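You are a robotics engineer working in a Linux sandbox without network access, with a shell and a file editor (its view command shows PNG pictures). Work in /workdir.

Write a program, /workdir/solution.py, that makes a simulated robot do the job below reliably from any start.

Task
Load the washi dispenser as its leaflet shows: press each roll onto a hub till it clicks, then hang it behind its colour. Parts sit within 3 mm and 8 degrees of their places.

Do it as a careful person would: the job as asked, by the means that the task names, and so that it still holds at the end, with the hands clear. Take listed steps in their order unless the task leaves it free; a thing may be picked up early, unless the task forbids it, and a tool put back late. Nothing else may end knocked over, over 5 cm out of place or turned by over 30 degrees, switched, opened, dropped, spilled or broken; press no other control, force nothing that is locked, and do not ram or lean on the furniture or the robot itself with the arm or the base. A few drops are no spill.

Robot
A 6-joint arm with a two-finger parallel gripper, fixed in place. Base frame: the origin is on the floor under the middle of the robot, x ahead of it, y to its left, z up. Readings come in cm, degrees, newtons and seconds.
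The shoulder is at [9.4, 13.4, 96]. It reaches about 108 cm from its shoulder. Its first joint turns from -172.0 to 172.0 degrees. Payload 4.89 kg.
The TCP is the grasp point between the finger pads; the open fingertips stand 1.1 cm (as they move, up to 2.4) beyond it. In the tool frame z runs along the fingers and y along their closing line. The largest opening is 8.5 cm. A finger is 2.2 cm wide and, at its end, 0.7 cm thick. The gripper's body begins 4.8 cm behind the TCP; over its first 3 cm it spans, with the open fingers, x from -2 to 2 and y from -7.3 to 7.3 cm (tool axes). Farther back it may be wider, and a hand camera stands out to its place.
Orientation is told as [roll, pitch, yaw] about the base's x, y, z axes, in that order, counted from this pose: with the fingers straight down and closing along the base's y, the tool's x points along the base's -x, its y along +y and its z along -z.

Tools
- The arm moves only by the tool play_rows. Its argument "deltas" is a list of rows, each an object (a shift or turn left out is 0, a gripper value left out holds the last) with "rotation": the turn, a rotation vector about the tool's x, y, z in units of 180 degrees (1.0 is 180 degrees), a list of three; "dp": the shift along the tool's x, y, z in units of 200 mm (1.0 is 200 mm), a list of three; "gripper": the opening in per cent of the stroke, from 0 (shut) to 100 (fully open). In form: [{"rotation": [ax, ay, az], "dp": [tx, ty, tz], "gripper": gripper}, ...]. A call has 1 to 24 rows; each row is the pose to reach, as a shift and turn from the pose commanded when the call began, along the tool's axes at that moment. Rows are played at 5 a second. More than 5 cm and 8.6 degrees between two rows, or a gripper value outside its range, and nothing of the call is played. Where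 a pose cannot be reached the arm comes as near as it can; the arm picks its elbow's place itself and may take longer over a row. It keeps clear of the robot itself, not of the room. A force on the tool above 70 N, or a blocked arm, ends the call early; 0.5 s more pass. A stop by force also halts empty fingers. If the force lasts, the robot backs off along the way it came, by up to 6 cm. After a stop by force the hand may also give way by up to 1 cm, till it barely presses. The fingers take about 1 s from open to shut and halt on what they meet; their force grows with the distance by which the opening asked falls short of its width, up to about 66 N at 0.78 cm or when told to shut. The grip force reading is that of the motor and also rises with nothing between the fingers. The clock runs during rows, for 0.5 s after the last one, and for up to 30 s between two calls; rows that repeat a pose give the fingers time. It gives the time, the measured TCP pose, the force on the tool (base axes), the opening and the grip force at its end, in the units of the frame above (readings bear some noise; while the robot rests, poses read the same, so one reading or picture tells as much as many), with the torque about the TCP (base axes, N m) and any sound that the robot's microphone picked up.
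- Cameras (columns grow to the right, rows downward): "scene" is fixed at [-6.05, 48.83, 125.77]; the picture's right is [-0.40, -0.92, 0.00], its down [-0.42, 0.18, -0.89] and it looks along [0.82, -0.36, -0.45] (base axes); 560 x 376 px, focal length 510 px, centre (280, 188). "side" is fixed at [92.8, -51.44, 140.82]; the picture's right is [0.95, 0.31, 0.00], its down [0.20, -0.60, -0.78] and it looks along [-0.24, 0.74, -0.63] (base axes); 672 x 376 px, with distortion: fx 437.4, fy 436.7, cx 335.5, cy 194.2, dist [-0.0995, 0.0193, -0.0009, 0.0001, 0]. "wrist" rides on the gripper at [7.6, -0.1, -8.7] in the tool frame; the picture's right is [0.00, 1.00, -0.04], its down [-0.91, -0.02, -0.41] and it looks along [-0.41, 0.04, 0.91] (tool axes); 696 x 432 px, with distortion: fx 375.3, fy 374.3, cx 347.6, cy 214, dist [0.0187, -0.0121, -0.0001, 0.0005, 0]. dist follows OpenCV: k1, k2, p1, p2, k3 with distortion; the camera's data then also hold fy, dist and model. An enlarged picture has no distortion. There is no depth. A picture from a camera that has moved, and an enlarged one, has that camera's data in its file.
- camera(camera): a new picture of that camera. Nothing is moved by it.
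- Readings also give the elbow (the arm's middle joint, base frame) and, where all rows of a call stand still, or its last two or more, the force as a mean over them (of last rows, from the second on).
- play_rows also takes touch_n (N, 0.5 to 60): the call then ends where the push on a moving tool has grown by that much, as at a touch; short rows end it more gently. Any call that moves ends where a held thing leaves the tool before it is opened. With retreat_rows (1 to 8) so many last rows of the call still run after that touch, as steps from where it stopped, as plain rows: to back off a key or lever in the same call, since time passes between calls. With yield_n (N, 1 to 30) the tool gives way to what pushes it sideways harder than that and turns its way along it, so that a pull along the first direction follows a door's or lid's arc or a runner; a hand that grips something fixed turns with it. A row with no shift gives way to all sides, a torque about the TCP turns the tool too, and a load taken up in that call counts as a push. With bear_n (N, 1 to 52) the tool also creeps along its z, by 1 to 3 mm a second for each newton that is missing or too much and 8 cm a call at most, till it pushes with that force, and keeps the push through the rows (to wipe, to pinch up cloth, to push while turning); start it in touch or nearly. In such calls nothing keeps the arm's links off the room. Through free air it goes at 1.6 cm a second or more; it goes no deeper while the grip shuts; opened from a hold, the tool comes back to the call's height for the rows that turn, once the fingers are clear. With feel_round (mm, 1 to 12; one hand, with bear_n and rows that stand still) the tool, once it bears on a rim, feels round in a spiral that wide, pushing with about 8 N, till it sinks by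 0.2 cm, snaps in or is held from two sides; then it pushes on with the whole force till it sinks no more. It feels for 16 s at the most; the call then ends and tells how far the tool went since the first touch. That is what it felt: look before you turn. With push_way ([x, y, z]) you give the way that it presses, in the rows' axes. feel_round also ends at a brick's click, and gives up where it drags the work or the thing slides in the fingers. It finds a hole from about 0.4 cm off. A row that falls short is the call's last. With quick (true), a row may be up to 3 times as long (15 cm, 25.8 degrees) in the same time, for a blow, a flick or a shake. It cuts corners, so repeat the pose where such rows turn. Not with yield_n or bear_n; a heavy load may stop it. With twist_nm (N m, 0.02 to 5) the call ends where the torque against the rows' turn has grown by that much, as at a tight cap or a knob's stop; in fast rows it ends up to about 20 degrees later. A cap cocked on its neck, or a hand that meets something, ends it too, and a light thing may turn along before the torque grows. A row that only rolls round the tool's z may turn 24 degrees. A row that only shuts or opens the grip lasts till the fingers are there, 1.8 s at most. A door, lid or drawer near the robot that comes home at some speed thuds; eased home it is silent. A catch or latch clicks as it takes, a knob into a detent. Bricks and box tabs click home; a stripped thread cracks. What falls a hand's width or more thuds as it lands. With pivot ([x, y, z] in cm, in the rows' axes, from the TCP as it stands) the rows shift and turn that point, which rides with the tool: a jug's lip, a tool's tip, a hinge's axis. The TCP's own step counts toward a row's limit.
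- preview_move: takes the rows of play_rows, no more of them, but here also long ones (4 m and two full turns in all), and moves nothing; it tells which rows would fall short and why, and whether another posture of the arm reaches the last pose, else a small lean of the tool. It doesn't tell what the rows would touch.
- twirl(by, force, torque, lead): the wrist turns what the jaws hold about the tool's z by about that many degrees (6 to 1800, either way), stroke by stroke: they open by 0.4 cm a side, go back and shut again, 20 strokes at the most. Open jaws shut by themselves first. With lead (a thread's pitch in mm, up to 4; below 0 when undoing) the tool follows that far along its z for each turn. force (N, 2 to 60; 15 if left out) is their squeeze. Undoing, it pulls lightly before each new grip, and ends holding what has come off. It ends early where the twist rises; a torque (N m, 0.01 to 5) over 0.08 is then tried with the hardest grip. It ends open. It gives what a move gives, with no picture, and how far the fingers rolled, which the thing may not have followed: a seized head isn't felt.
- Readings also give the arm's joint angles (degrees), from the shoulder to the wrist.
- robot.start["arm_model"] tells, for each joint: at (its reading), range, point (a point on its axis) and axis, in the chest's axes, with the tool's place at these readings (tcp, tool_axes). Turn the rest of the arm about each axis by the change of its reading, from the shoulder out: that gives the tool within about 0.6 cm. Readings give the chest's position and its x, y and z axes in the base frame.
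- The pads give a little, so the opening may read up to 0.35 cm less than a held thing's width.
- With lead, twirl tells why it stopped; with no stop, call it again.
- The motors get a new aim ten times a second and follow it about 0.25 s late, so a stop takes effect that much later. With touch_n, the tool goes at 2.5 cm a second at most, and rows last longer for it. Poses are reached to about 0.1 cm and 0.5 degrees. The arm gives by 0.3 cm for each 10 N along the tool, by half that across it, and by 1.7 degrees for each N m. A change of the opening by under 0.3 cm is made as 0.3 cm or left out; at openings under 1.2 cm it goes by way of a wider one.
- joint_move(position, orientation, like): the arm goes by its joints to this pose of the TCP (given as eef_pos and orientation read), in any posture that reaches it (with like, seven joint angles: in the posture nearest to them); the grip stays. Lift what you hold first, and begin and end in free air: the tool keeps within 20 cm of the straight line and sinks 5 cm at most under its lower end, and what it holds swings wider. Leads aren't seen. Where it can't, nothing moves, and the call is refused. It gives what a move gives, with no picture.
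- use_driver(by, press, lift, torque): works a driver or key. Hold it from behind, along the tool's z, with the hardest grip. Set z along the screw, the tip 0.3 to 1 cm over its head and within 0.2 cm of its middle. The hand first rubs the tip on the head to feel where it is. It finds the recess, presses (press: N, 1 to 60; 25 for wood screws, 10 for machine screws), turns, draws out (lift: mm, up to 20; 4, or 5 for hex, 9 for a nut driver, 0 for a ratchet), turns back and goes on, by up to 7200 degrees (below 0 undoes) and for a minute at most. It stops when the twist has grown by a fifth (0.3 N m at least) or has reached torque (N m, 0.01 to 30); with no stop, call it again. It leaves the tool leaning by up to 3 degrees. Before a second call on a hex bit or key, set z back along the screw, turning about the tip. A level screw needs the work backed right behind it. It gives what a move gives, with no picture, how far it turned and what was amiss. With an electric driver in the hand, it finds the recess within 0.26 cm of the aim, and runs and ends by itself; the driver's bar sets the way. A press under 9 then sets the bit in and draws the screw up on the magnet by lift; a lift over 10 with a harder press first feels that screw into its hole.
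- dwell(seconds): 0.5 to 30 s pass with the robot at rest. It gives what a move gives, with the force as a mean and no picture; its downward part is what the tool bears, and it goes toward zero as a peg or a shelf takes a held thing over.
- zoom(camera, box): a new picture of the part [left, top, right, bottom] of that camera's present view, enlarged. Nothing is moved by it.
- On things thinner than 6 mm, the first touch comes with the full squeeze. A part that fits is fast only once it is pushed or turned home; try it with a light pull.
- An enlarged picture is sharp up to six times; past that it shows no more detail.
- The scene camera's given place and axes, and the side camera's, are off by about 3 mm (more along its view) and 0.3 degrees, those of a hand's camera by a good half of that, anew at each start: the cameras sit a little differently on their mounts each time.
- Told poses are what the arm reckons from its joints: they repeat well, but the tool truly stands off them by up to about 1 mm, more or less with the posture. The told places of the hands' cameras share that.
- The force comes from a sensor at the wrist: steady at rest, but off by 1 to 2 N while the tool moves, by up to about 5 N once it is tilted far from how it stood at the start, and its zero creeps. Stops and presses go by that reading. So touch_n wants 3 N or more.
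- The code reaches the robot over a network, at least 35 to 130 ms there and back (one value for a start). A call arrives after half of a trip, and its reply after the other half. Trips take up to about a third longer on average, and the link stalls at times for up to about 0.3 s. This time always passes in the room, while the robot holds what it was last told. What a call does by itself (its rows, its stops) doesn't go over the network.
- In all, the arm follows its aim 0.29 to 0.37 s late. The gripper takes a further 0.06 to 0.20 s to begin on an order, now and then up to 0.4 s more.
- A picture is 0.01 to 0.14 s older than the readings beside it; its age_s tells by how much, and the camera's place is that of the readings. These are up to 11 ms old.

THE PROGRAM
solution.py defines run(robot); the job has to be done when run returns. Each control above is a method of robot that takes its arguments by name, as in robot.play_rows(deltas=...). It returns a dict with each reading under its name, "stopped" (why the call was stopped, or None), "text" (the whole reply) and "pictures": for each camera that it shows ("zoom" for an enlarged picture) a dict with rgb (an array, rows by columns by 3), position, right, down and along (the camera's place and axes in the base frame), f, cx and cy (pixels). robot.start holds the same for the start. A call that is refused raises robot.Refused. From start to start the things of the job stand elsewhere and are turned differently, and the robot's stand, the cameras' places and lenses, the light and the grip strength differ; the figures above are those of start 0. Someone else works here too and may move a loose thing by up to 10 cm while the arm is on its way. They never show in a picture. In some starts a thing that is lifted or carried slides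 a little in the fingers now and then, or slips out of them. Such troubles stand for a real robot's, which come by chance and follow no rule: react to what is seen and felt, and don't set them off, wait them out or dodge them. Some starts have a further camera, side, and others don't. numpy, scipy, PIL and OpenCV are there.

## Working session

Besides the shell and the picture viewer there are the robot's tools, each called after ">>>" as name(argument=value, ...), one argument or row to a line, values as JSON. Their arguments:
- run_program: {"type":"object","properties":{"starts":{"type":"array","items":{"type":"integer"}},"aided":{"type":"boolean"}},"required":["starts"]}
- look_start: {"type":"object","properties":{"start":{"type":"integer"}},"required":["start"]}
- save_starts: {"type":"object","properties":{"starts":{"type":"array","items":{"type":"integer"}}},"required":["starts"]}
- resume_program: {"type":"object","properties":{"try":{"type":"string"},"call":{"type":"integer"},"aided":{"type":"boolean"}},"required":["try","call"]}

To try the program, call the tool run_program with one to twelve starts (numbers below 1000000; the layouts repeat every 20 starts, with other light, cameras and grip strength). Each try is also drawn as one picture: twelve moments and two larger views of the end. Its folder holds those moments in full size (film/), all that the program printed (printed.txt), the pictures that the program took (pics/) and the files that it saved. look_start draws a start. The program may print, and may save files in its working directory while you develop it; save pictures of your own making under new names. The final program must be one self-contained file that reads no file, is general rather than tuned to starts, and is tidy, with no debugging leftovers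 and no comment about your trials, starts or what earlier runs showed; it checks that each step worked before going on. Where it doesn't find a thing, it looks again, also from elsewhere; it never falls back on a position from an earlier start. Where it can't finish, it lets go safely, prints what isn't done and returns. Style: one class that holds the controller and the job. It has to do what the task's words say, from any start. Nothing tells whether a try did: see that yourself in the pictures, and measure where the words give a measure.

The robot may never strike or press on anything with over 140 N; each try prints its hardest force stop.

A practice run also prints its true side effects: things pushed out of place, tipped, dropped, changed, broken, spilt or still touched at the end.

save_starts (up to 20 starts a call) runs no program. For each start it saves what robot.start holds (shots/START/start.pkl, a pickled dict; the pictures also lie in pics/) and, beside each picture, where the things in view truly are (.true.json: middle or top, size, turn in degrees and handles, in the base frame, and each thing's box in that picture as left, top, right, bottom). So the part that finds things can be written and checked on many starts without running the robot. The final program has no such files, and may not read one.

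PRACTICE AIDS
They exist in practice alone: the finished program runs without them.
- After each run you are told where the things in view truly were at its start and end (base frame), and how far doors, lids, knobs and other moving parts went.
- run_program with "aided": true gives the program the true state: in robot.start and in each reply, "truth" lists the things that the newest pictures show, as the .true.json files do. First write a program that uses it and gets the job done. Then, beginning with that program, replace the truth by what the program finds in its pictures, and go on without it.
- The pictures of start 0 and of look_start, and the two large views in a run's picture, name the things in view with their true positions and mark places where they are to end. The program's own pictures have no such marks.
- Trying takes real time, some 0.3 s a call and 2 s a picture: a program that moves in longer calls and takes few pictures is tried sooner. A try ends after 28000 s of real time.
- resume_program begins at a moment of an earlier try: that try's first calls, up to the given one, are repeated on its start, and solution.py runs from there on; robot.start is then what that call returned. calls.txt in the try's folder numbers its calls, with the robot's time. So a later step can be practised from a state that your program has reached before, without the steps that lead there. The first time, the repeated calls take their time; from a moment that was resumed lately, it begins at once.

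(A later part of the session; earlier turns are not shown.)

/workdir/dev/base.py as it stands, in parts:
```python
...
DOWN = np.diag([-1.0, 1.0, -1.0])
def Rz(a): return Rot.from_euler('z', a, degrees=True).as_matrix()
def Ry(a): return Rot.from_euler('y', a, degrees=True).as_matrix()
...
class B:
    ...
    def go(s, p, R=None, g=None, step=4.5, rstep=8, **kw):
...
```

View /workdir/dev/a.png

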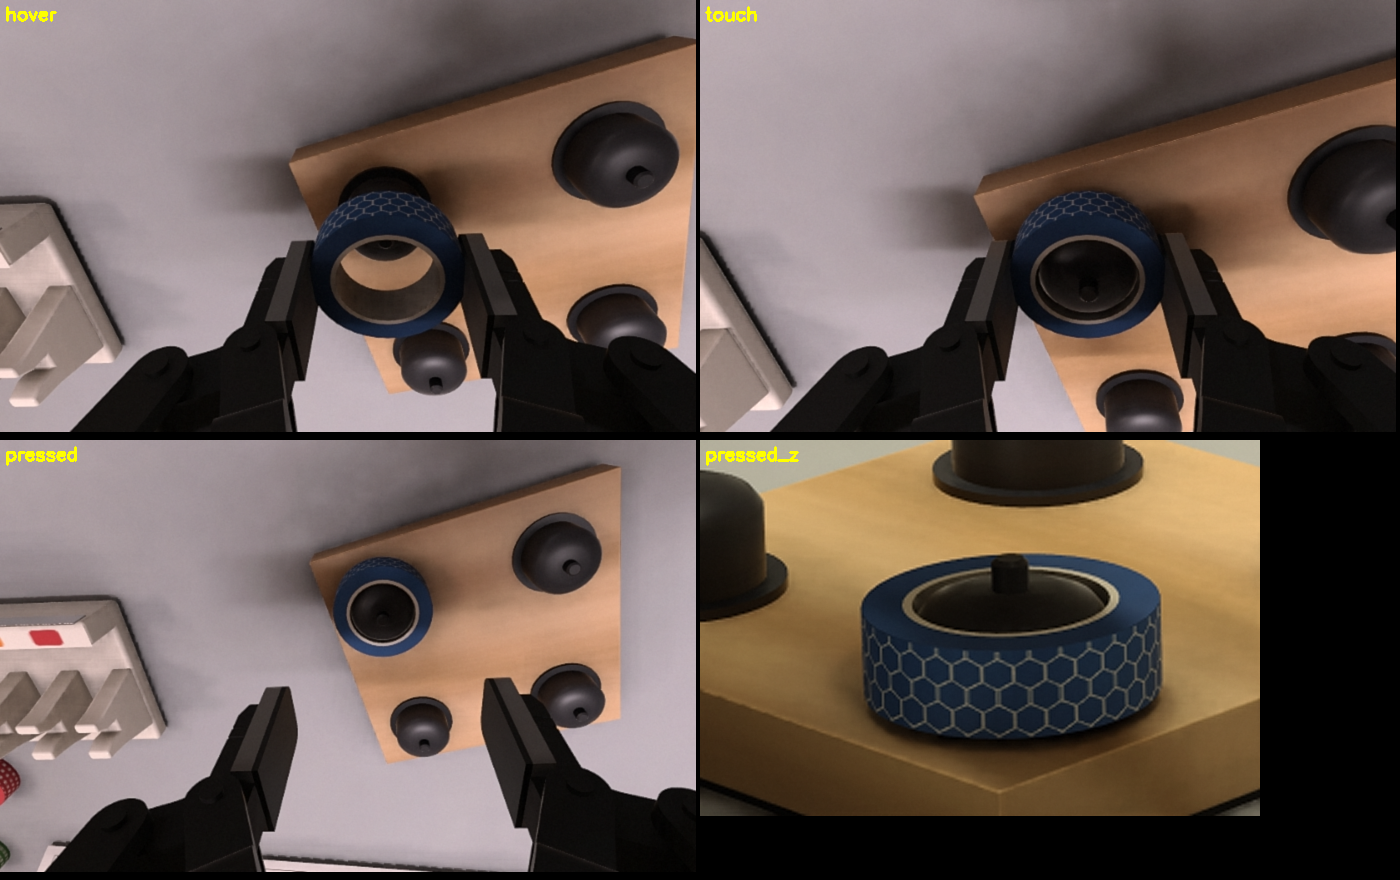

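```bash
cd /workdir && cat > dev/kin_test.py <<'E'
import sys; sys.path.insert(0,'dev')
from base import *
for s in [0,1,524,726,1433]:
    d=pickle.load(open(f'shots/{s}/start.pkl','rb')); m=d['arm_model']
    keep=[0,1,3,4,5,6]
    at=np.array(m['at'])[keep]; pts=np.array(m['point']+[m['tcp']])[keep+[7]]; ax=np.vstack([np.array(m['axis'])[keep],m['tool_axes']])
    for i in range(6):
        R=Rot.from_rotvec(-at[i]*ax[i]/np.linalg.norm(ax[i]),degrees=True)
        pts[i+1:]=pts[i]+R.apply(pts[i+1:]-pts[i]); ax[i+1:]=R.apply(ax[i+1:])
    print(at, m['range']); print(pts.round(2).tolist()); print((ax.round(3)+0).tolist())
E
python3 dev/kin_test.py
```

```text
[-14.15  -0.32 101.59 101.4   90.03 -14.13] [[-170.0, 170.0], [-95.0, 112.0], [0.0, 0.0], [2.0, 164.0], [-66.0, 273.0], [-170.0, 170.0], [-175.0, 175.0]]
[[6.0, 0.0, 0.0], [6.0, 13.8, 0.0], [6.0, 0.7, 42.5], [6.01, 0.7, 81.71], [6.01, 13.4, 81.71], [16.01, 23.4, 81.71], [16.01, 37.6, 81.7]]
[[0.0, 0.0, 1.0], [0.0, 1.0, 0.0], [0.0, 1.0, 0.0], [0.0, -1.0, 0.0], [-1.0, 0.0, 0.0], [0.0, 1.0, 0.0], [-1.0, 0.0, 0.0], [0.0, 0.0, 1.0], [0.0, 1.0, 0.0]]
[-37.13 -15.98 116.12 100.14  90.05 -37.15] [[-170.0, 170.0], [-95.0, 112.0], [0.0, 0.0], [2.0, 164.0], [-66.0, 273.0], [-170.0, 170.0], [-175.0, 175.0]]
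[[6.0, 0.0, 0.0], [6.0, 13.8, 0.0], [6.0, 0.7, 42.5], [6.0, 0.7, 81.71], [5.99, 13.4, 81.71], [15.99, 23.4, 81.71], [16.0, 37.6, 81.71]]
[[0.0, 0.0, 1.0], [0.0, 1.0, 0.0], [0.0, 1.0, 0.0], [0.0, -1.0, 0.0], [-1.0, 0.0, 0.0], [0.0, 1.0, 0.0], [-1.0, 0.0, 0.0], [0.0, 0.0, 1.0], [0.0, 1.0, 0.0]]
[-118.09   43.14   42.18   85.3    90.   -118.06] [[-170.0, 170.0], [-95.0, 112.0], [0.0, 0.0], [2.0, 164.0], [-66.0, 273.0], [-170.0, 170.0], [-175.0, 175.0]]
[[6.0, 0.0, 0.0], [6.0, 13.8, 0.0], [6.01, 0.7, 42.5], [6.0, 0.71, 81.7], [6.01, 13.4, 81.7], [16.01, 23.4, 81.7], [16.02, 37.61, 81.7]]
[[0.0, 0.0, 1.0], [0.0, 1.0, 0.0], [0.0, 1.0, 0.0], [0.0, -1.0, 0.0], [-1.0, 0.0, 0.0], [0.0, 1.0, 0.0], [-1.0, 0.0, 0.0], [0.0, 0.0, 1.0], [0.0, 1.0, 0.0]]
[ 41.78  11.84  92.05 103.91  90.    41.77] [[-170.0, 170.0], [-95.0, 112.0], [0.0, 0.0], [2.0, 164.0], [-66.0, 273.0], [-170.0, 170.0], [-175.0, 175.0]]
[[6.0, 0.0, 0.0], [6.0, 13.8, 0.0], [6.0, 0.7, 42.5], [6.0, 0.7, 81.7], [6.0, 13.4, 81.7], [16.0, 23.41, 81.7], [16.0, 37.62, 81.71]]
[[0.0, 0.0, 1.0], [0.0, 1.0, 0.0], [0.0, 1.0, 0.0], [0.0, -1.0, 0.0], [-1.0, 0.0, 0.0], [0.0, 1.0, 0.0], [-1.0, 0.0, 0.0], [0.0, 0.0, 1.0], [0.0, 1.0, 0.0]]
[-44.06 -14.53 113.12  98.62  90.03 -44.11] [[-170.0, 170.0], [-95.0, 112.0], [0.0, 0.0], [2.0, 164.0], [-66.0, 273.0], [-170.0, 170.0], [-175.0, 175.0]]
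[[6.0, 0.0, 0.0], [6.0, 13.8, 0.0], [6.0, 0.7, 42.5], [5.99, 0.7, 81.71], [5.99, 13.4, 81.71], [15.98, 23.41, 81.71], [15.99, 37.61, 81.7]]
[[0.0, 0.0, 1.0], [0.0, 1.0, 0.0], [0.0, 1.0, 0.0], [0.0, -1.0, 0.0], [-1.0, 0.0, 0.0], [0.0, 1.0, 0.0], [-1.0, 0.0, 0.0], [0.0, 0.0, 1.0], [0.0, 1.0, 0.0]]
```

```bash
cd /workdir && cat > dev/e4.py <<'E'
def run(robot):
    b = B(robot)
    w = robot.start['pictures']['wrist']
    cp = b.R.T @ (w['position']-b.p); al = b.R.T @ w['along']
    tilt0 = np.degrees(np.arctan2(-al[0], al[2]))
    T = list(robot.start['truth']); views=[]
    def view(az, rad, tilt, z):
        R = Rz(az) @ Ry(tilt0-tilt) @ DOWN
        c = np.array([6+rad*np.cos(np.radians(az)), rad*np.sin(np.radians(az)), z])
        b.go(c - R@cp, R); b.go(b.p)
        r = robot.camera(camera='wrist'); views.append(r['pictures']['wrist']); T.extend(r['truth'])
    b.go([b.p[0], b.p[1], 115])
    a0 = np.degrees(np.arctan2(b.p[1], b.p[0]-6))
    for a in np.linspace(a0,-70,4)[1:]: b.go([6+50*np.cos(np.radians(a)), 50*np.sin(np.radians(a)), 115], Rz(a)@DOWN)
    for az in range(-70, 51, 20): view(az, 40, 18, 124)
    D = [t for t in T if t['name']=='washi dispenser'][0]['centre']
    a0 = np.degrees(np.arctan2(D[1], D[0]-6))
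    for da in range(36, -37, -12): view(a0+da, 60, 22, 124)
    U = {}
    for t in T: U[(t['name'],)+tuple(np.round(np.array(t['centre'])/3))] = t
    pickle.dump(dict(views=views, truth=list(U.values()), start=robot.start), open('survey.pkl','wb'))
E
cat dev/base.py dev/e4.py > solution.py
```

```text
(no output)
```

>>> run_program(
  starts=[20,21,22,23,24,25,26,27,28,29],
  aided=true,
)

```text
start 20: the program ran to its end; ended at 42 s after 46 calls; force stops 0; side effects: none; picture: runs/006_start20/film.png
truly, at the start (base frame, cm): washi dispenser middle [74.0, 19.8, 75.9], turned -117.0 degrees; tape hub middle [46.5, 33.6, 75.9], turned 167.0 degrees; tape hub middle [51.3, 39.8, 75.9], turned 77.0 degrees; tape hub middle [52.7, 28.7, 75.9], turned -31.0 degrees; tape hub middle [57.6, 35.0, 75.9], turned 86.0 degrees; red washi roll middle [100.0, 10.8, 74.1], turned 134.0 degrees; orange washi roll middle [78.5, -1.3, 74.1], turned -164.0 degrees; green washi roll middle [89.4, -6.5, 74.1], turned -57.0 degrees; blue washi roll middle [84.8, 9.4, 74.1], turned 138.0 degrees
truly, at the end (base frame, cm): washi dispenser middle [74.0, 19.8, 75.9], turned -117.0 degrees; tape hub middle [46.5, 33.6, 75.9], turned 167.0 degrees; tape hub middle [51.3, 39.8, 75.9], turned 77.0 degrees; tape hub middle [52.7, 28.7, 75.9], turned -31.0 degrees; tape hub middle [57.6, 35.0, 75.9], turned 86.0 degrees; red washi roll middle [100.0, 10.8, 74.1], turned 134.0 degrees; orange washi roll middle [78.5, -1.3, 74.1], turned -164.0 degrees; green washi roll middle [89.4, -6.5, 74.1], turned -57.0 degrees; blue washi roll middle [84.8, 9.4, 74.1], turned 138.0 degrees

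start 21: the program ran to its end; ended at 43 s after 46 calls; force stops 0; side effects: none; picture: runs/006_start21/film.png
truly, at the start (base frame, cm): washi dispenser middle [69.6, -18.9, 75.9], turned -59.0 degrees; tape hub middle [43.0, -4.7, 75.9], turned -147.0 degrees; tape hub middle [50.5, -1.9, 75.9], turned 17.0 degrees; tape hub middle [45.8, -12.2, 75.9], turned 72.0 degrees; tape hub middle [53.3, -9.4, 75.9], turned -74.0 degrees; red washi roll middle [83.4, -29.0, 73.9], turned 83.0 degrees; orange washi roll middle [79.1, -45.9, 73.9], turned -124.0 degrees; green washi roll middle [74.6, -38.0, 73.9], turned 69.0 degrees; blue washi roll middle [87.5, -35.0, 73.9], turned -51.0 degrees; hub block middle [48.2, -7.1, 74.1], turned -70.0 degrees
truly, at the end (base frame, cm): washi dispenser middle [69.6, -18.9, 75.9], turned -59.0 degrees; tape hub middle [43.0, -4.7, 75.9], turned -147.0 degrees; tape hub middle [50.5, -1.9, 75.9], turned 17.0 degrees; tape hub middle [45.8, -12.2, 75.9], turned 72.0 degrees; tape hub middle [53.3, -9.4, 75.9], turned -74.0 degrees; red washi roll middle [83.4, -29.0, 73.9], turned 83.0 degrees; orange washi roll middle [79.1, -45.9, 73.9], turned -124.0 degrees; green washi roll middle [74.6, -38.0, 73.9], turned 69.0 degrees; blue washi roll middle [87.5, -35.0, 73.9], turned -51.0 degrees

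start 22: the program ran to its end; ended at 48 s after 46 calls; force stops 0; side effects: none; picture: runs/006_start22/film.png
truly, at the start (base frame, cm): washi dispenser middle [41.0, -51.5, 76.4], turned -91.0 degrees; tape hub middle [34.8, -21.4, 76.4], turned -144.0 degrees; tape hub middle [42.8, -19.5, 76.4], turned 85.0 degrees; tape hub middle [36.7, -29.5, 76.4], turned 99.0 degrees; tape hub middle [44.7, -27.6, 76.4], turned 137.0 degrees; red washi roll middle [49.7, -60.2, 74.5], turned 115.0 degrees; orange washi roll middle [45.1, -75.3, 74.5], turned 63.0 degrees; green washi roll middle [58.7, -65.8, 74.5], turned 66.0 degrees; blue washi roll middle [40.8, -66.3, 74.5], turned 152.0 degrees
truly, at the end (base frame, cm): washi dispenser middle [41.0, -51.5, 76.4], turned -91.0 degrees; tape hub middle [34.8, -21.4, 76.4], turned -144.0 degrees; tape hub middle [42.8, -19.5, 76.4], turned 85.0 degrees; tape hub middle [36.7, -29.5, 76.4], turned 99.0 degrees; tape hub middle [44.7, -27.6, 76.4], turned 137.0 degrees; red washi roll middle [49.7, -60.2, 74.5], turned 115.0 degrees; orange washi roll middle [45.1, -75.3, 74.5], turned 63.0 degrees; green washi roll middle [58.7, -65.8, 74.5], turned 66.0 degrees; blue washi roll middle [40.8, -66.3, 74.5], turned 152.0 degrees

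start 23: the program ran to its end; ended at 44 s after 46 calls; force stops 0; side effects: none; picture: runs/006_start23/film.png
truly, at the start (base frame, cm): washi dispenser middle [79.0, 16.9, 75.4], turned -8.0 degrees; tape hub middle [54.7, 21.5, 75.4], turned -79.0 degrees; tape hub middle [55.9, 29.4, 75.4], turned -132.0 degrees; tape hub middle [62.6, 20.3, 75.4], turned 67.0 degrees; tape hub middle [63.7, 28.2, 75.4], turned 68.0 degrees; red washi roll middle [108.1, -2.5, 73.5], turned -176.0 degrees; orange washi roll middle [93.0, 7.8, 73.5], turned 169.0 degrees; green washi roll middle [97.5, 12.8, 73.5], turned 112.0 degrees; blue washi roll middle [80.7, 2.8, 73.5], turned 136.0 degrees; hub block middle [59.2, 24.9, 73.7], turned -8.0 degrees; letter o block middle [56.5, 44.4, 74.3], turned -18.0 degrees; locking collar middle [36.1, 43.1, 73.3], turned -64.0 degrees; letter r block middle [49.7, 48.5, 74.3], turned -34.0 degrees; letter v block middle [44.9, 56.8, 74.2], turned 20.0 degrees
truly, at the end (base frame, cm): washi dispenser middle [79.0, 16.9, 75.4], turned -8.0 degrees; tape hub middle [54.7, 21.5, 75.4], turned -79.0 degrees; tape hub middle [55.9, 29.4, 75.4], turned -132.0 degrees; tape hub middle [62.6, 20.3, 75.4], turned 67.0 degrees; tape hub middle [63.7, 28.2, 75.4], turned 68.0 degrees; red washi roll middle [108.1, -2.5, 73.5], turned -176.0 degrees; orange washi roll middle [93.0, 7.8, 73.5], turned 169.0 degrees; green washi roll middle [97.5, 12.8, 73.5], turned 112.0 degrees; blue washi roll middle [80.7, 2.8, 73.5], turned 136.0 degrees

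start 24: the program ran to its end; ended at 42 s after 46 calls; force stops 0; side effects: none; picture: runs/006_start24/film.png
truly, at the start (base frame, cm): washi dispenser middle [35.6, -52.9, 75.8], turned -41.0 degrees; tape hub middle [29.4, -27.3, 75.8], turned 64.0 degrees; tape hub middle [37.5, -29.0, 75.8], turned -46.0 degrees; tape hub middle [27.7, -35.3, 75.8], turned 165.0 degrees; tape hub middle [35.7, -37.1, 75.8], turned -81.0 degrees; red washi roll middle [28.2, -73.4, 73.8], turned 62.0 degrees; orange washi roll middle [22.5, -79.9, 73.8], turned -150.0 degrees; green washi roll middle [49.6, -85.2, 73.8], turned 120.0 degrees; blue washi roll middle [23.6, -66.4, 73.8], turned 137.0 degrees; hub block middle [32.6, -32.2, 74.0], turned -102.0 degrees; letter o block middle [53.7, -18.2, 74.5], turned -103.0 degrees; dispenser leaflet middle [65.2, -47.3, 86.7], turned -78.0 degrees; locking collar middle [43.4, -6.4, 73.6], turned -117.0 degrees; letter r block middle [53.0, -4.3, 74.4], turned -101.0 degrees
truly, at the end (base frame, cm): washi dispenser middle [35.6, -52.9, 75.8], turned -41.0 degrees; tape hub middle [29.4, -27.3, 75.8], turned 64.0 degrees; tape hub middle [37.5, -29.0, 75.8], turned -46.0 degrees; tape hub middle [27.7, -35.3, 75.8], turned 165.0 degrees; tape hub middle [35.7, -37.1, 75.8], turned -81.0 degrees; red washi roll middle [28.2, -73.4, 73.8], turned 62.0 degrees; orange washi roll middle [22.5, -79.9, 73.8], turned -150.0 degrees; green washi roll middle [49.6, -85.2, 73.8], turned 120.0 degrees; blue washi roll middle [23.6, -66.4, 73.8], turned 137.0 degrees

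start 25: the program ran to its end; ended at 46 s after 46 calls; force stops 0; side effects: none; picture: runs/006_start25/film.png
truly, at the start (base frame, cm): washi dispenser middle [62.6, 34.0, 76.4], turned 17.0 degrees; tape hub middle [37.0, 35.2, 76.4], turned -164.0 degrees; tape hub middle [37.5, 43.3, 76.4], turned 149.0 degrees; tape hub middle [45.1, 34.7, 76.4], turned 169.0 degrees; tape hub middle [45.6, 42.8, 76.4], turned 81.0 degrees; red washi roll middle [80.3, 31.2, 74.5], turned 150.0 degrees; orange washi roll middle [90.3, 41.5, 74.5], turned -11.0 degrees; green washi roll middle [80.0, 42.3, 74.5], turned -171.0 degrees; blue washi roll middle [84.7, 47.7, 74.5], turned -138.0 degrees; hub block middle [41.3, 39.0, 74.7], turned -3.0 degrees; dispenser leaflet middle [54.7, 67.2, 88.1], turned -18.0 degrees; letter o block middle [19.4, 52.4, 75.2], turned 3.0 degrees
truly, at the end (base frame, cm): washi dispenser middle [62.6, 34.0, 76.4], turned 17.0 degrees; tape hub middle [37.0, 35.2, 76.4], turned -164.0 degrees; tape hub middle [37.5, 43.3, 76.4], turned 149.0 degrees; tape hub middle [45.1, 34.7, 76.4], turned 169.0 degrees; tape hub middle [45.6, 42.8, 76.4], turned 81.0 degrees; red washi roll middle [80.3, 31.2, 74.5], turned 150.0 degrees; orange washi roll middle [90.3, 41.5, 74.5], turned -11.0 degrees; green washi roll middle [80.0, 42.3, 74.5], turned -171.0 degrees; blue washi roll middle [84.7, 47.7, 74.5], turned -138.0 degrees

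start 26: the program ran to its end; ended at 45 s after 46 calls; force stops 0; side effects: none; picture: runs/006_start26/film.png
truly, at the start (base frame, cm): washi dispenser middle [69.3, 9.6, 75.6], turned 89.0 degrees; tape hub middle [45.8, 10.9, 75.6], turned -99.0 degrees; tape hub middle [47.1, 18.9, 75.6], turned -119.0 degrees; tape hub middle [53.8, 9.6, 75.6], turned 47.0 degrees; tape hub middle [55.2, 17.6, 75.6], turned 40.0 degrees; red washi roll middle [84.9, -20.6, 73.6], turned 136.0 degrees; orange washi roll middle [74.1, -11.0, 73.6], turned 126.0 degrees; green washi roll middle [97.2, 0.3, 73.6], turned 127.0 degrees; blue washi roll middle [82.1, -5.0, 73.6], turned -55.0 degrees; hub block middle [50.5, 14.3, 73.8], turned -9.0 degrees
truly, at the end (base frame, cm): washi dispenser middle [69.3, 9.6, 75.6], turned 89.0 degrees; tape hub middle [45.8, 10.9, 75.6], turned -99.0 degrees; tape hub middle [47.1, 18.9, 75.6], turned -119.0 degrees; tape hub middle [53.8, 9.6, 75.6], turned 47.0 degrees; tape hub middle [55.2, 17.6, 75.6], turned 40.0 degrees; red washi roll middle [84.9, -20.6, 73.6], turned 136.0 degrees; orange washi roll middle [74.1, -11.0, 73.6], turned 126.0 degrees; green washi roll middle [97.2, 0.3, 73.6], turned 127.0 degrees; blue washi roll middle [82.1, -5.0, 73.6], turned -55.0 degrees

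start 27: the program ran to its end; ended at 43 s after 46 calls; force stops 0; side effects: none; picture: runs/006_start27/film.png
truly, at the start (base frame, cm): washi dispenser middle [76.5, -13.7, 75.2], turned 36.0 degrees; tape hub middle [58.5, 2.2, 75.2], turned -115.0 degrees; tape hub middle [65.3, 6.4, 75.2], turned -36.0 degrees; tape hub middle [62.7, -4.6, 75.2], turned -143.0 degrees; tape hub middle [69.5, -0.4, 75.2], turned -138.0 degrees; red washi roll middle [78.5, -33.5, 73.3], turned 124.0 degrees; orange washi roll middle [87.6, -32.4, 73.3], turned -25.0 degrees; green washi roll middle [94.1, -26.9, 73.3], turned -91.0 degrees; blue washi roll middle [89.1, -16.4, 73.3], turned 133.0 degrees; hub block middle [64.0, 0.9, 73.5], turned -59.0 degrees; letter o block middle [57.1, 27.7, 74.0], turned -14.0 degrees; locking collar middle [38.2, 25.7, 73.1], turned -62.0 degrees; letter r block middle [53.7, 34.2, 74.1], turned -57.0 degrees; dispenser leaflet middle [94.0, 4.5, 86.3], turned -50.0 degrees
truly, at the end (base frame, cm): washi dispenser middle [76.5, -13.7, 75.2], turned 36.0 degrees; tape hub middle [58.5, 2.2, 75.2], turned -115.0 degrees; tape hub middle [65.3, 6.4, 75.2], turned -36.0 degrees; tape hub middle [62.7, -4.6, 75.2], turned -143.0 degrees; tape hub middle [69.5, -0.4, 75.2], turned -138.0 degrees; red washi roll middle [78.5, -33.5, 73.3], turned 124.0 degrees; orange washi roll middle [87.6, -32.4, 73.3], turned -25.0 degrees; green washi roll middle [94.1, -26.9, 73.3], turned -91.0 degrees; blue washi roll middle [89.1, -16.4, 73.3], turned 133.0 degrees

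start 28: the program ran to its end; ended at 43 s after 46 calls; force stops 0; side effects: none; picture: runs/006_start28/film.png
truly, at the start (base frame, cm): washi dispenser middle [74.0, 4.3, 74.9], turned -89.0 degrees; tape hub middle [54.7, 21.8, 74.9], turned 64.0 degrees; tape hub middle [58.1, 29.0, 74.9], turned -122.0 degrees; tape hub middle [61.9, 18.4, 74.9], turned 86.0 degrees; tape hub middle [65.3, 25.6, 74.9], turned -163.0 degrees; red washi roll middle [79.2, -16.9, 73.0], turned 81.0 degrees; orange washi roll middle [93.7, -13.9, 73.0], turned 123.0 degrees; green washi roll middle [86.5, -13.8, 73.0], turned 137.0 degrees; blue washi roll middle [85.1, -1.1, 73.0], turned 55.0 degrees
truly, at the end (base frame, cm): washi dispenser middle [74.0, 4.3, 74.9], turned -89.0 degrees; tape hub middle [54.7, 21.8, 74.9], turned 64.0 degrees; tape hub middle [58.1, 29.0, 74.9], turned -122.0 degrees; tape hub middle [61.9, 18.4, 74.9], turned 86.0 degrees; tape hub middle [65.3, 25.6, 74.9], turned -163.0 degrees; red washi roll middle [79.2, -16.9, 73.0], turned 81.0 degrees; orange washi roll middle [93.7, -13.9, 73.0], turned 123.0 degrees; green washi roll middle [86.5, -13.8, 73.0], turned 137.0 degrees; blue washi roll middle [85.1, -1.1, 73.0], turned 55.0 degrees

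start 29: the program ran to its end; ended at 47 s after 46 calls; force stops 0; side effects: none; picture: runs/006_start29/film.png
truly, at the start (base frame, cm): washi dispenser middle [64.3, 10.4, 75.8], turned -87.0 degrees; tape hub middle [51.6, 37.4, 75.8], turned 106.0 degrees; tape hub middle [59.4, 40.1, 75.8], turned 164.0 degrees; tape hub middle [54.3, 29.5, 75.8], turned -154.0 degrees; tape hub middle [62.2, 32.3, 75.8], turned -77.0 degrees; red washi roll middle [95.6, 3.4, 73.8], turned -169.0 degrees; orange washi roll middle [76.3, -0.7, 73.8], turned 166.0 degrees; green washi roll middle [86.6, 11.8, 73.8], turned -46.0 degrees; blue washi roll middle [80.8, 23.0, 73.8], turned -15.0 degrees; hub block middle [56.9, 34.8, 73.9], turned -71.0 degrees; letter o block middle [37.8, 52.1, 74.4], turned -63.0 degrees; dispenser leaflet middle [84.6, 43.8, 86.5], turned -45.0 degrees
truly, at the end (base frame, cm): washi dispenser middle [64.3, 10.4, 75.8], turned -87.0 degrees; tape hub middle [51.6, 37.4, 75.8], turned 106.0 degrees; tape hub middle [59.4, 40.1, 75.8], turned 164.0 degrees; tape hub middle [54.3, 29.5, 75.8], turned -154.0 degrees; tape hub middle [62.2, 32.3, 75.8], turned -77.0 degrees; red washi roll middle [95.6, 3.4, 73.8], turned -169.0 degrees; orange washi roll middle [76.3, -0.7, 73.8], turned 166.0 degrees; green washi roll middle [86.6, 11.8, 73.8], turned -46.0 degrees; blue washi roll middle [80.8, 23.0, 73.8], turned -15.0 degrees
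```

>>> run_program(
  starts=[30,31,32,33,34,35,36,37,38,39],
  aided=true,
)

```text
start 30: the program ran to its end; ended at 43 s after 46 calls; force stops 0; side effects: none; picture: runs/007_start30/film.png
truly, at the start (base frame, cm): washi dispenser middle [57.2, -4.8, 76.3], turned 61.0 degrees; tape hub middle [47.0, 13.4, 76.3], turned -6.0 degrees; tape hub middle [53.6, 18.0, 76.3], turned -98.0 degrees; tape hub middle [51.5, 6.8, 76.3], turned 153.0 degrees; tape hub middle [58.2, 11.3, 76.3], turned -97.0 degrees; red washi roll middle [77.8, -0.6, 74.4], turned 112.0 degrees; orange washi roll middle [87.3, -10.1, 74.4], turned 174.0 degrees; green washi roll middle [74.4, -25.1, 74.4], turned 141.0 degrees; blue washi roll middle [71.5, -10.3, 74.4], turned 154.0 degrees; hub block middle [52.6, 12.4, 74.5], turned -56.0 degrees; dispenser leaflet middle [77.2, 30.5, 86.0], turned -25.0 degrees; letter o block middle [34.4, 35.1, 75.1], turned -43.0 degrees
truly, at the end (base frame, cm): washi dispenser middle [57.2, -4.8, 76.3], turned 61.0 degrees; tape hub middle [47.0, 13.4, 76.3], turned -6.0 degrees; tape hub middle [53.6, 18.0, 76.3], turned -98.0 degrees; tape hub middle [51.5, 6.8, 76.3], turned 153.0 degrees; tape hub middle [58.2, 11.3, 76.3], turned -97.0 degrees; red washi roll middle [77.8, -0.6, 74.4], turned 112.0 degrees; orange washi roll middle [87.3, -10.1, 74.4], turned 174.0 degrees; green washi roll middle [74.4, -25.1, 74.4], turned 141.0 degrees; blue washi roll middle [71.5, -10.3, 74.4], turned 154.0 degrees

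start 31: the program ran to its end; ended at 42 s after 46 calls; force stops 0; side effects: none; picture: runs/007_start31/film.png
truly, at the start (base frame, cm): washi dispenser middle [79.8, -8.0, 75.0], turned -14.0 degrees; tape hub middle [63.3, 8.4, 75.0], turned -120.0 degrees; tape hub middle [70.1, 12.3, 75.0], turned 178.0 degrees; tape hub middle [67.2, 1.6, 75.0], turned -76.0 degrees; tape hub middle [73.9, 5.5, 75.0], turned -75.0 degrees; red washi roll middle [101.5, -23.1, 73.2], turned 127.0 degrees; orange washi roll middle [91.0, -18.4, 73.2], turned -49.0 degrees; green washi roll middle [82.9, -26.8, 73.2], turned -143.0 degrees; blue washi roll middle [93.7, -31.6, 73.2], turned 148.0 degrees; hub block middle [68.6, 6.9, 73.3], turned -60.0 degrees; locking collar middle [43.6, 27.5, 72.9], turned -86.0 degrees; letter o block middle [51.0, 34.6, 73.8], turned -54.0 degrees; letter r block middle [47.9, 40.9, 73.9], turned -64.0 degrees; letter v block middle [46.7, 48.5, 73.9], turned -84.0 degrees
truly, at the end (base frame, cm): washi dispenser middle [79.8, -8.0, 75.0], turned -14.0 degrees; tape hub middle [63.3, 8.4, 75.0], turned -120.0 degrees; tape hub middle [70.1, 12.3, 75.0], turned 178.0 degrees; tape hub middle [67.2, 1.6, 75.0], turned -76.0 degrees; tape hub middle [73.9, 5.5, 75.0], turned -75.0 degrees; red washi roll middle [101.5, -23.1, 73.2], turned 127.0 degrees; orange washi roll middle [91.0, -18.4, 73.2], turned -49.0 degrees; green washi roll middle [82.9, -26.8, 73.2], turned -143.0 degrees; blue washi roll middle [93.7, -31.6, 73.2], turned 148.0 degrees

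start 32: the program ran to its end; ended at 46 s after 46 calls; force stops 0; side effects: none; picture: runs/007_start32/film.png
truly, at the start (base frame, cm): washi dispenser middle [70.1, 15.4, 76.0], turned -29.0 degrees; tape hub middle [35.5, 15.2, 76.0], turned 172.0 degrees; tape hub middle [40.4, 21.7, 76.0], turned -104.0 degrees; tape hub middle [42.1, 10.4, 76.0], turned 63.0 degrees; tape hub middle [46.9, 16.9, 76.0], turned -76.0 degrees; red washi roll middle [93.5, -1.2, 74.1], turned 173.0 degrees; orange washi roll middle [80.8, -14.8, 74.1], turned 123.0 degrees; green washi roll middle [80.4, -0.6, 74.1], turned -166.0 degrees; blue washi roll middle [65.6, -1.3, 74.1], turned 139.0 degrees; hub block middle [41.2, 16.0, 74.3], turned -36.0 degrees
truly, at the end (base frame, cm): washi dispenser middle [70.1, 15.4, 76.0], turned -29.0 degrees; tape hub middle [35.5, 15.2, 76.0], turned 172.0 degrees; tape hub middle [40.4, 21.7, 76.0], turned -104.0 degrees; tape hub middle [42.1, 10.4, 76.0], turned 63.0 degrees; tape hub middle [46.9, 16.9, 76.0], turned -76.0 degrees; red washi roll middle [93.5, -1.2, 74.1], turned 173.0 degrees; orange washi roll middle [80.8, -14.8, 74.1], turned 123.0 degrees; green washi roll middle [80.4, -0.6, 74.1], turned -166.0 degrees; blue washi roll middle [65.6, -1.3, 74.1], turned 139.0 degrees

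start 33: the program ran to its end; ended at 48 s after 46 calls; force stops 0; side effects: none; picture: runs/007_start33/film.png
truly, at the start (base frame, cm): washi dispenser middle [79.6, 20.6, 76.3], turned -174.0 degrees; tape hub middle [54.3, 31.8, 76.3], turned -94.0 degrees; tape hub middle [57.5, 39.4, 76.3], turned -142.0 degrees; tape hub middle [61.9, 28.7, 76.3], turned -63.0 degrees; tape hub middle [65.1, 36.2, 76.3], turned -28.0 degrees; red washi roll middle [93.8, 7.4, 74.4], turned 124.0 degrees; orange washi roll middle [86.6, 5.0, 74.4], turned -128.0 degrees; green washi roll middle [97.5, 18.5, 74.4], turned 152.0 degrees; blue washi roll middle [104.1, 12.4, 74.4], turned 130.0 degrees; type holder middle [21.2, 54.5, 74.9], turned -12.0 degrees; letter v block middle [32.0, 53.2, 75.0], turned -78.0 degrees; locking collar middle [37.3, 41.3, 74.1], turned -60.0 degrees; letter r block middle [40.8, 50.0, 75.0], turned -55.0 degrees; letter o block middle [48.2, 51.3, 75.2], turned -83.0 degrees; stamp leaflet middle [33.8, 75.0, 86.6], turned -30.0 degrees
truly, at the end (base frame, cm): washi dispenser middle [79.6, 20.6, 76.3], turned -174.0 degrees; tape hub middle [54.3, 31.8, 76.3], turned -94.0 degrees; tape hub middle [57.5, 39.4, 76.3], turned -142.0 degrees; tape hub middle [61.9, 28.7, 76.3], turned -63.0 degrees; tape hub middle [65.1, 36.2, 76.3], turned -28.0 degrees; red washi roll middle [93.8, 7.4, 74.4], turned 124.0 degrees; orange washi roll middle [86.6, 5.0, 74.4], turned -128.0 degrees; green washi roll middle [97.5, 18.5, 74.4], turned 152.0 degrees; blue washi roll middle [104.1, 12.4, 74.4], turned 130.0 degrees

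start 34: the program ran to its end; ended at 43 s after 46 calls; force stops 0; side effects: none; picture: runs/007_start34/film.png
truly, at the start (base frame, cm): washi dispenser middle [68.9, -16.2, 76.0], turned 47.0 degrees; tape hub middle [45.3, -7.6, 76.0], turned -70.0 degrees; tape hub middle [52.0, -3.8, 76.0], turned 36.0 degrees; tape hub middle [49.0, -14.4, 76.0], turned -122.0 degrees; tape hub middle [55.8, -10.6, 76.0], turned -78.0 degrees; red washi roll middle [86.0, -38.3, 74.1], turned 130.0 degrees; orange washi roll middle [95.4, -25.3, 74.1], turned 155.0 degrees; green washi roll middle [73.3, -26.5, 74.1], turned 56.0 degrees; blue washi roll middle [66.2, -33.7, 74.1], turned 166.0 degrees; hub block middle [50.5, -9.1, 74.3], turned -61.0 degrees
truly, at the end (base frame, cm): washi dispenser middle [68.9, -16.2, 76.0], turned 47.0 degrees; tape hub middle [45.3, -7.6, 76.0], turned -70.0 degrees; tape hub middle [52.0, -3.8, 76.0], turned 36.0 degrees; tape hub middle [49.0, -14.4, 76.0], turned -122.0 degrees; tape hub middle [55.8, -10.6, 76.0], turned -78.0 degrees; red washi roll middle [86.0, -38.3, 74.1], turned 130.0 degrees; orange washi roll middle [95.4, -25.3, 74.1], turned 155.0 degrees; green washi roll middle [73.3, -26.5, 74.1], turned 56.0 degrees; blue washi roll middle [66.2, -33.7, 74.1], turned 166.0 degrees

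start 35: the program ran to its end; ended at 44 s after 46 calls; force stops 0; side effects: none; picture: runs/007_start35/film.png
truly, at the start (base frame, cm): washi dispenser middle [58.4, -2.7, 76.2], turned -50.0 degrees; tape hub middle [42.3, 15.6, 76.2], turned -103.0 degrees; tape hub middle [50.3, 17.9, 76.2], turned 175.0 degrees; tape hub middle [44.5, 7.6, 76.2], turned 77.0 degrees; tape hub middle [52.5, 9.9, 76.2], turned 2.0 degrees; red washi roll middle [86.1, -22.8, 74.2], turned 100.0 degrees; orange washi roll middle [70.3, -32.1, 74.2], turned 43.0 degrees; green washi roll middle [70.6, -16.8, 74.2], turned 130.0 degrees; blue washi roll middle [76.5, -11.2, 74.2], turned 112.0 degrees; hub block middle [47.4, 12.7, 74.3], turned -74.0 degrees; letter o block middle [42.7, 31.2, 74.9], turned 5.0 degrees; dispenser leaflet middle [90.5, 8.5, 87.0], turned -26.0 degrees
truly, at the end (base frame, cm): washi dispenser middle [58.4, -2.7, 76.2], turned -50.0 degrees; tape hub middle [42.3, 15.6, 76.2], turned -103.0 degrees; tape hub middle [50.3, 17.9, 76.2], turned 175.0 degrees; tape hub middle [44.5, 7.6, 76.2], turned 77.0 degrees; tape hub middle [52.5, 9.9, 76.2], turned 2.0 degrees; red washi roll middle [86.1, -22.8, 74.2], turned 100.0 degrees; orange washi roll middle [70.3, -32.1, 74.2], turned 43.0 degrees; green washi roll middle [70.6, -16.8, 74.2], turned 130.0 degrees; blue washi roll middle [76.5, -11.2, 74.2], turned 112.0 degrees

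start 36: the program ran to its end; ended at 42 s after 46 calls; force stops 0; side effects: none; picture: runs/007_start36/film.png
truly, at the start (base frame, cm): washi dispenser middle [66.4, -13.9, 75.3], turned 2.0 degrees; tape hub middle [54.5, 5.9, 75.3], turned 98.0 degrees; tape hub middle [62.4, 7.7, 75.3], turned 72.0 degrees; tape hub middle [56.3, -2.0, 75.3], turned -76.0 degrees; tape hub middle [64.2, -0.2, 75.3], turned -124.0 degrees; red washi roll middle [94.5, -25.1, 73.3], turned -70.0 degrees; orange washi roll middle [83.8, -42.6, 73.3], turned -130.0 degrees; green washi roll middle [89.1, -20.5, 73.3], turned 170.0 degrees; blue washi roll middle [80.3, -30.2, 73.3], turned 104.0 degrees
truly, at the end (base frame, cm): washi dispenser middle [66.4, -13.9, 75.3], turned 2.0 degrees; tape hub middle [54.5, 5.9, 75.3], turned 98.0 degrees; tape hub middle [62.4, 7.7, 75.3], turned 72.0 degrees; tape hub middle [56.3, -2.0, 75.3], turned -76.0 degrees; tape hub middle [64.2, -0.2, 75.3], turned -124.0 degrees; red washi roll middle [94.5, -25.1, 73.3], turned -70.0 degrees; orange washi roll middle [83.8, -42.6, 73.3], turned -130.0 degrees; green washi roll middle [89.1, -20.5, 73.3], turned 170.0 degrees; blue washi roll middle [80.3, -30.2, 73.3], turned 104.0 degrees

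start 37: the program ran to its end; ended at 46 s after 46 calls; force stops 0; side effects: none; picture: runs/007_start37/film.png
truly, at the start (base frame, cm): washi dispenser middle [61.3, -2.1, 76.2], turned 22.0 degrees; tape hub middle [46.8, 22.6, 76.2], turned 123.0 degrees; tape hub middle [54.9, 23.2, 76.2], turned -108.0 degrees; tape hub middle [47.5, 14.5, 76.2], turned 0.0 degrees; tape hub middle [55.5, 15.2, 76.2], turned -31.0 degrees; red washi roll middle [73.8, -22.3, 74.2], turned 116.0 degrees; orange washi roll middle [67.8, -15.9, 74.2], turned 103.0 degrees; green washi roll middle [91.3, -2.0, 74.2], turned 111.0 degrees; blue washi roll middle [71.5, -10.5, 74.2], turned 99.0 degrees; hub block middle [51.2, 18.9, 74.4], turned -85.0 degrees; locking collar middle [31.7, 33.3, 74.0], turned -7.0 degrees; letter r block middle [37.3, 42.3, 74.9], turned -47.0 degrees; letter o block middle [45.5, 43.8, 74.8], turned -38.0 degrees; letter v block middle [34.3, 46.8, 75.0], turned -18.0 degrees; type holder middle [22.2, 49.0, 74.9], turned -60.0 degrees
truly, at the end (base frame, cm): washi dispenser middle [61.3, -2.1, 76.2], turned 22.0 degrees; tape hub middle [46.8, 22.6, 76.2], turned 123.0 degrees; tape hub middle [54.9, 23.2, 76.2], turned -108.0 degrees; tape hub middle [47.5, 14.5, 76.2], turned 0.0 degrees; tape hub middle [55.5, 15.2, 76.2], turned -31.0 degrees; red washi roll middle [73.8, -22.3, 74.2], turned 116.0 degrees; orange washi roll middle [67.8, -15.9, 74.2], turned 103.0 degrees; green washi roll middle [91.3, -2.0, 74.2], turned 111.0 degrees; blue washi roll middle [71.5, -10.5, 74.2], turned 99.0 degrees

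start 38: the program ran to its end; ended at 42 s after 46 calls; force stops 0; side effects: none; picture: runs/007_start38/film.png
truly, at the start (base frame, cm): washi dispenser middle [66.4, -15.0, 74.8], turned 116.0 degrees; tape hub middle [46.2, 6.7, 74.8], turned -175.0 degrees; tape hub middle [54.2, 6.2, 74.8], turned -43.0 degrees; tape hub middle [45.6, -1.3, 74.8], turned -79.0 degrees; tape hub middle [53.7, -1.8, 74.8], turned -12.0 degrees; red washi roll middle [79.1, -38.4, 72.9], turned 91.0 degrees; orange washi roll middle [75.1, -30.3, 72.9], turned 151.0 degrees; green washi roll middle [59.2, -33.4, 72.9], turned 130.0 degrees; blue washi roll middle [88.8, -37.7, 72.9], turned 140.0 degrees
truly, at the end (base frame, cm): washi dispenser middle [66.4, -15.0, 74.8], turned 116.0 degrees; tape hub middle [46.2, 6.7, 74.8], turned -175.0 degrees; tape hub middle [54.2, 6.2, 74.8], turned -43.0 degrees; tape hub middle [45.6, -1.3, 74.8], turned -79.0 degrees; tape hub middle [53.7, -1.8, 74.8], turned -12.0 degrees; red washi roll middle [79.1, -38.4, 72.9], turned 91.0 degrees; orange washi roll middle [75.1, -30.3, 72.9], turned 151.0 degrees; green washi roll middle [59.2, -33.4, 72.9], turned 130.0 degrees; blue washi roll middle [88.8, -37.7, 72.9], turned 140.0 degrees

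start 39: the program ran to its end; ended at 44 s after 46 calls; force stops 0; side effects: none; picture: runs/007_start39/film.png
truly, at the start (base frame, cm): washi dispenser middle [75.8, -17.2, 76.1], turned 22.0 degrees; tape hub middle [50.1, 6.6, 76.1], turned 101.0 degrees; tape hub middle [52.5, 14.0, 76.1], turned 158.0 degrees; tape hub middle [57.6, 4.1, 76.1], turned 53.0 degrees; tape hub middle [60.0, 11.6, 76.1], turned -87.0 degrees; red washi roll middle [74.8, -32.5, 74.2], turned 156.0 degrees; orange washi roll middle [81.6, -29.4, 74.2], turned 114.0 degrees; green washi roll middle [89.7, -34.5, 74.2], turned 126.0 degrees; blue washi roll middle [64.8, -31.2, 74.2], turned -69.0 degrees; hub block middle [55.0, 9.1, 74.4], turned -18.0 degrees; letter o block middle [53.6, 34.2, 74.9], turned -24.0 degrees; locking collar middle [41.5, 32.7, 74.0], turned -26.0 degrees; letter r block middle [55.5, 39.5, 74.9], turned -71.0 degrees; dispenser leaflet middle [90.2, 12.7, 86.2], turned -70.0 degrees
truly, at the end (base frame, cm): washi dispenser middle [75.8, -17.2, 76.1], turned 22.0 degrees; tape hub middle [50.1, 6.6, 76.1], turned 101.0 degrees; tape hub middle [52.5, 14.0, 76.1], turned 158.0 degrees; tape hub middle [57.6, 4.1, 76.1], turned 53.0 degrees; tape hub middle [60.0, 11.6, 76.1], turned -87.0 degrees; red washi roll middle [74.8, -32.5, 74.2], turned 156.0 degrees; orange washi roll middle [81.6, -29.4, 74.2], turned 114.0 degrees; green washi roll middle [89.7, -34.5, 74.2], turned 126.0 degrees; blue washi roll middle [64.8, -31.2, 74.2], turned -69.0 degrees
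```

```bash
cd /workdir; python3 -c "
import pickle,cv2,numpy as np,glob
for f in sorted(glob.glob('runs/*/survey.pkl')):
    d=pickle.load(open(f,'rb')); print(f[5:16],[(t['name'][:5],t['centre'],t['yaw']) for t in d['truth'] if 'leaf' in t['name']], len(d['truth']))
d=pickle.load(open('runs/006_start23/survey.pkl','rb'))
ims=[cv2.resize(v['rgb'][:,:,::-1],None,fx=.5,fy=.5,interpolation=cv2.INTER_AREA) for v in d['views']]; ims+=[ims[0]*0]*2
cv2.imwrite('dev/a.png',np.vstack([np.hstack(ims[i:i+4]) for i in range(0,16,4)]))
"; df -h . | tail -1
```

```text
006_start20 [('dispe', [88.9, 42.4, 86.5], -51.0)] 14
006_start21 [('stamp', [52.1, 57.8, 86.7], -60.0), ('dispe', [95.2, -7.8, 86.7], -32.0)] 17
006_start22 [('dispe', [70.1, -39.5, 86.9], -97.0), ('stamp', [72.3, 18.0, 86.9], -66.0)] 17
006_start23 [('stamp', [43.9, 74.5, 85.3], -33.0)] 15
006_start24 [('dispe', [65.2, -47.3, 86.7], -78.0), ('stamp', [74.6, 14.7, 86.7], -80.0)] 17
006_start25 [('dispe', [54.7, 67.2, 88.1], -18.0)] 12
006_start26 [('dispe', [95.4, 28.8, 85.5], -18.0)] 15
006_start27 [('dispe', [94.0, 4.5, 86.3], -50.0)] 16
006_start28 [('dispe', [96.3, 13.2, 85.0], -44.0)] 16
006_start29 [('dispe', [84.6, 43.8, 86.5], -45.0)] 13
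007_start30 [('dispe', [77.2, 30.5, 86.0], -25.0)] 15
007_start31 [('dispe', [98.0, 12.7, 86.7], -53.0)] 16
007_start32 [('dispe', [83.0, 38.0, 86.8], -48.0)] 15
007_start33 [('stamp', [33.8, 75.0, 86.6], -30.0), ('dispe', [89.4, 41.7, 86.6], -27.0)] 17
007_start34 [('dispe', [75.4, 5.4, 86.4], -50.0), ('stamp', [46.9, 61.1, 86.4], -69.0)] 17
007_start35 [('dispe', [90.5, 8.5, 87.0], -26.0)] 15
007_start36 [('dispe', [95.3, 0.1, 86.3], -41.0)] 16
007_start37 [('dispe', [94.3, 19.9, 86.8], -36.0)] 16
007_start38 [('stamp', [55.9, 58.0, 86.2], -42.0), ('dispe', [86.0, 7.2, 86.2], -76.0)] 17
007_start39 [('dispe', [90.2, 12.7, 86.2], -70.0)] 16
/dev/vda        252G  2.1G   80G   3% /
```

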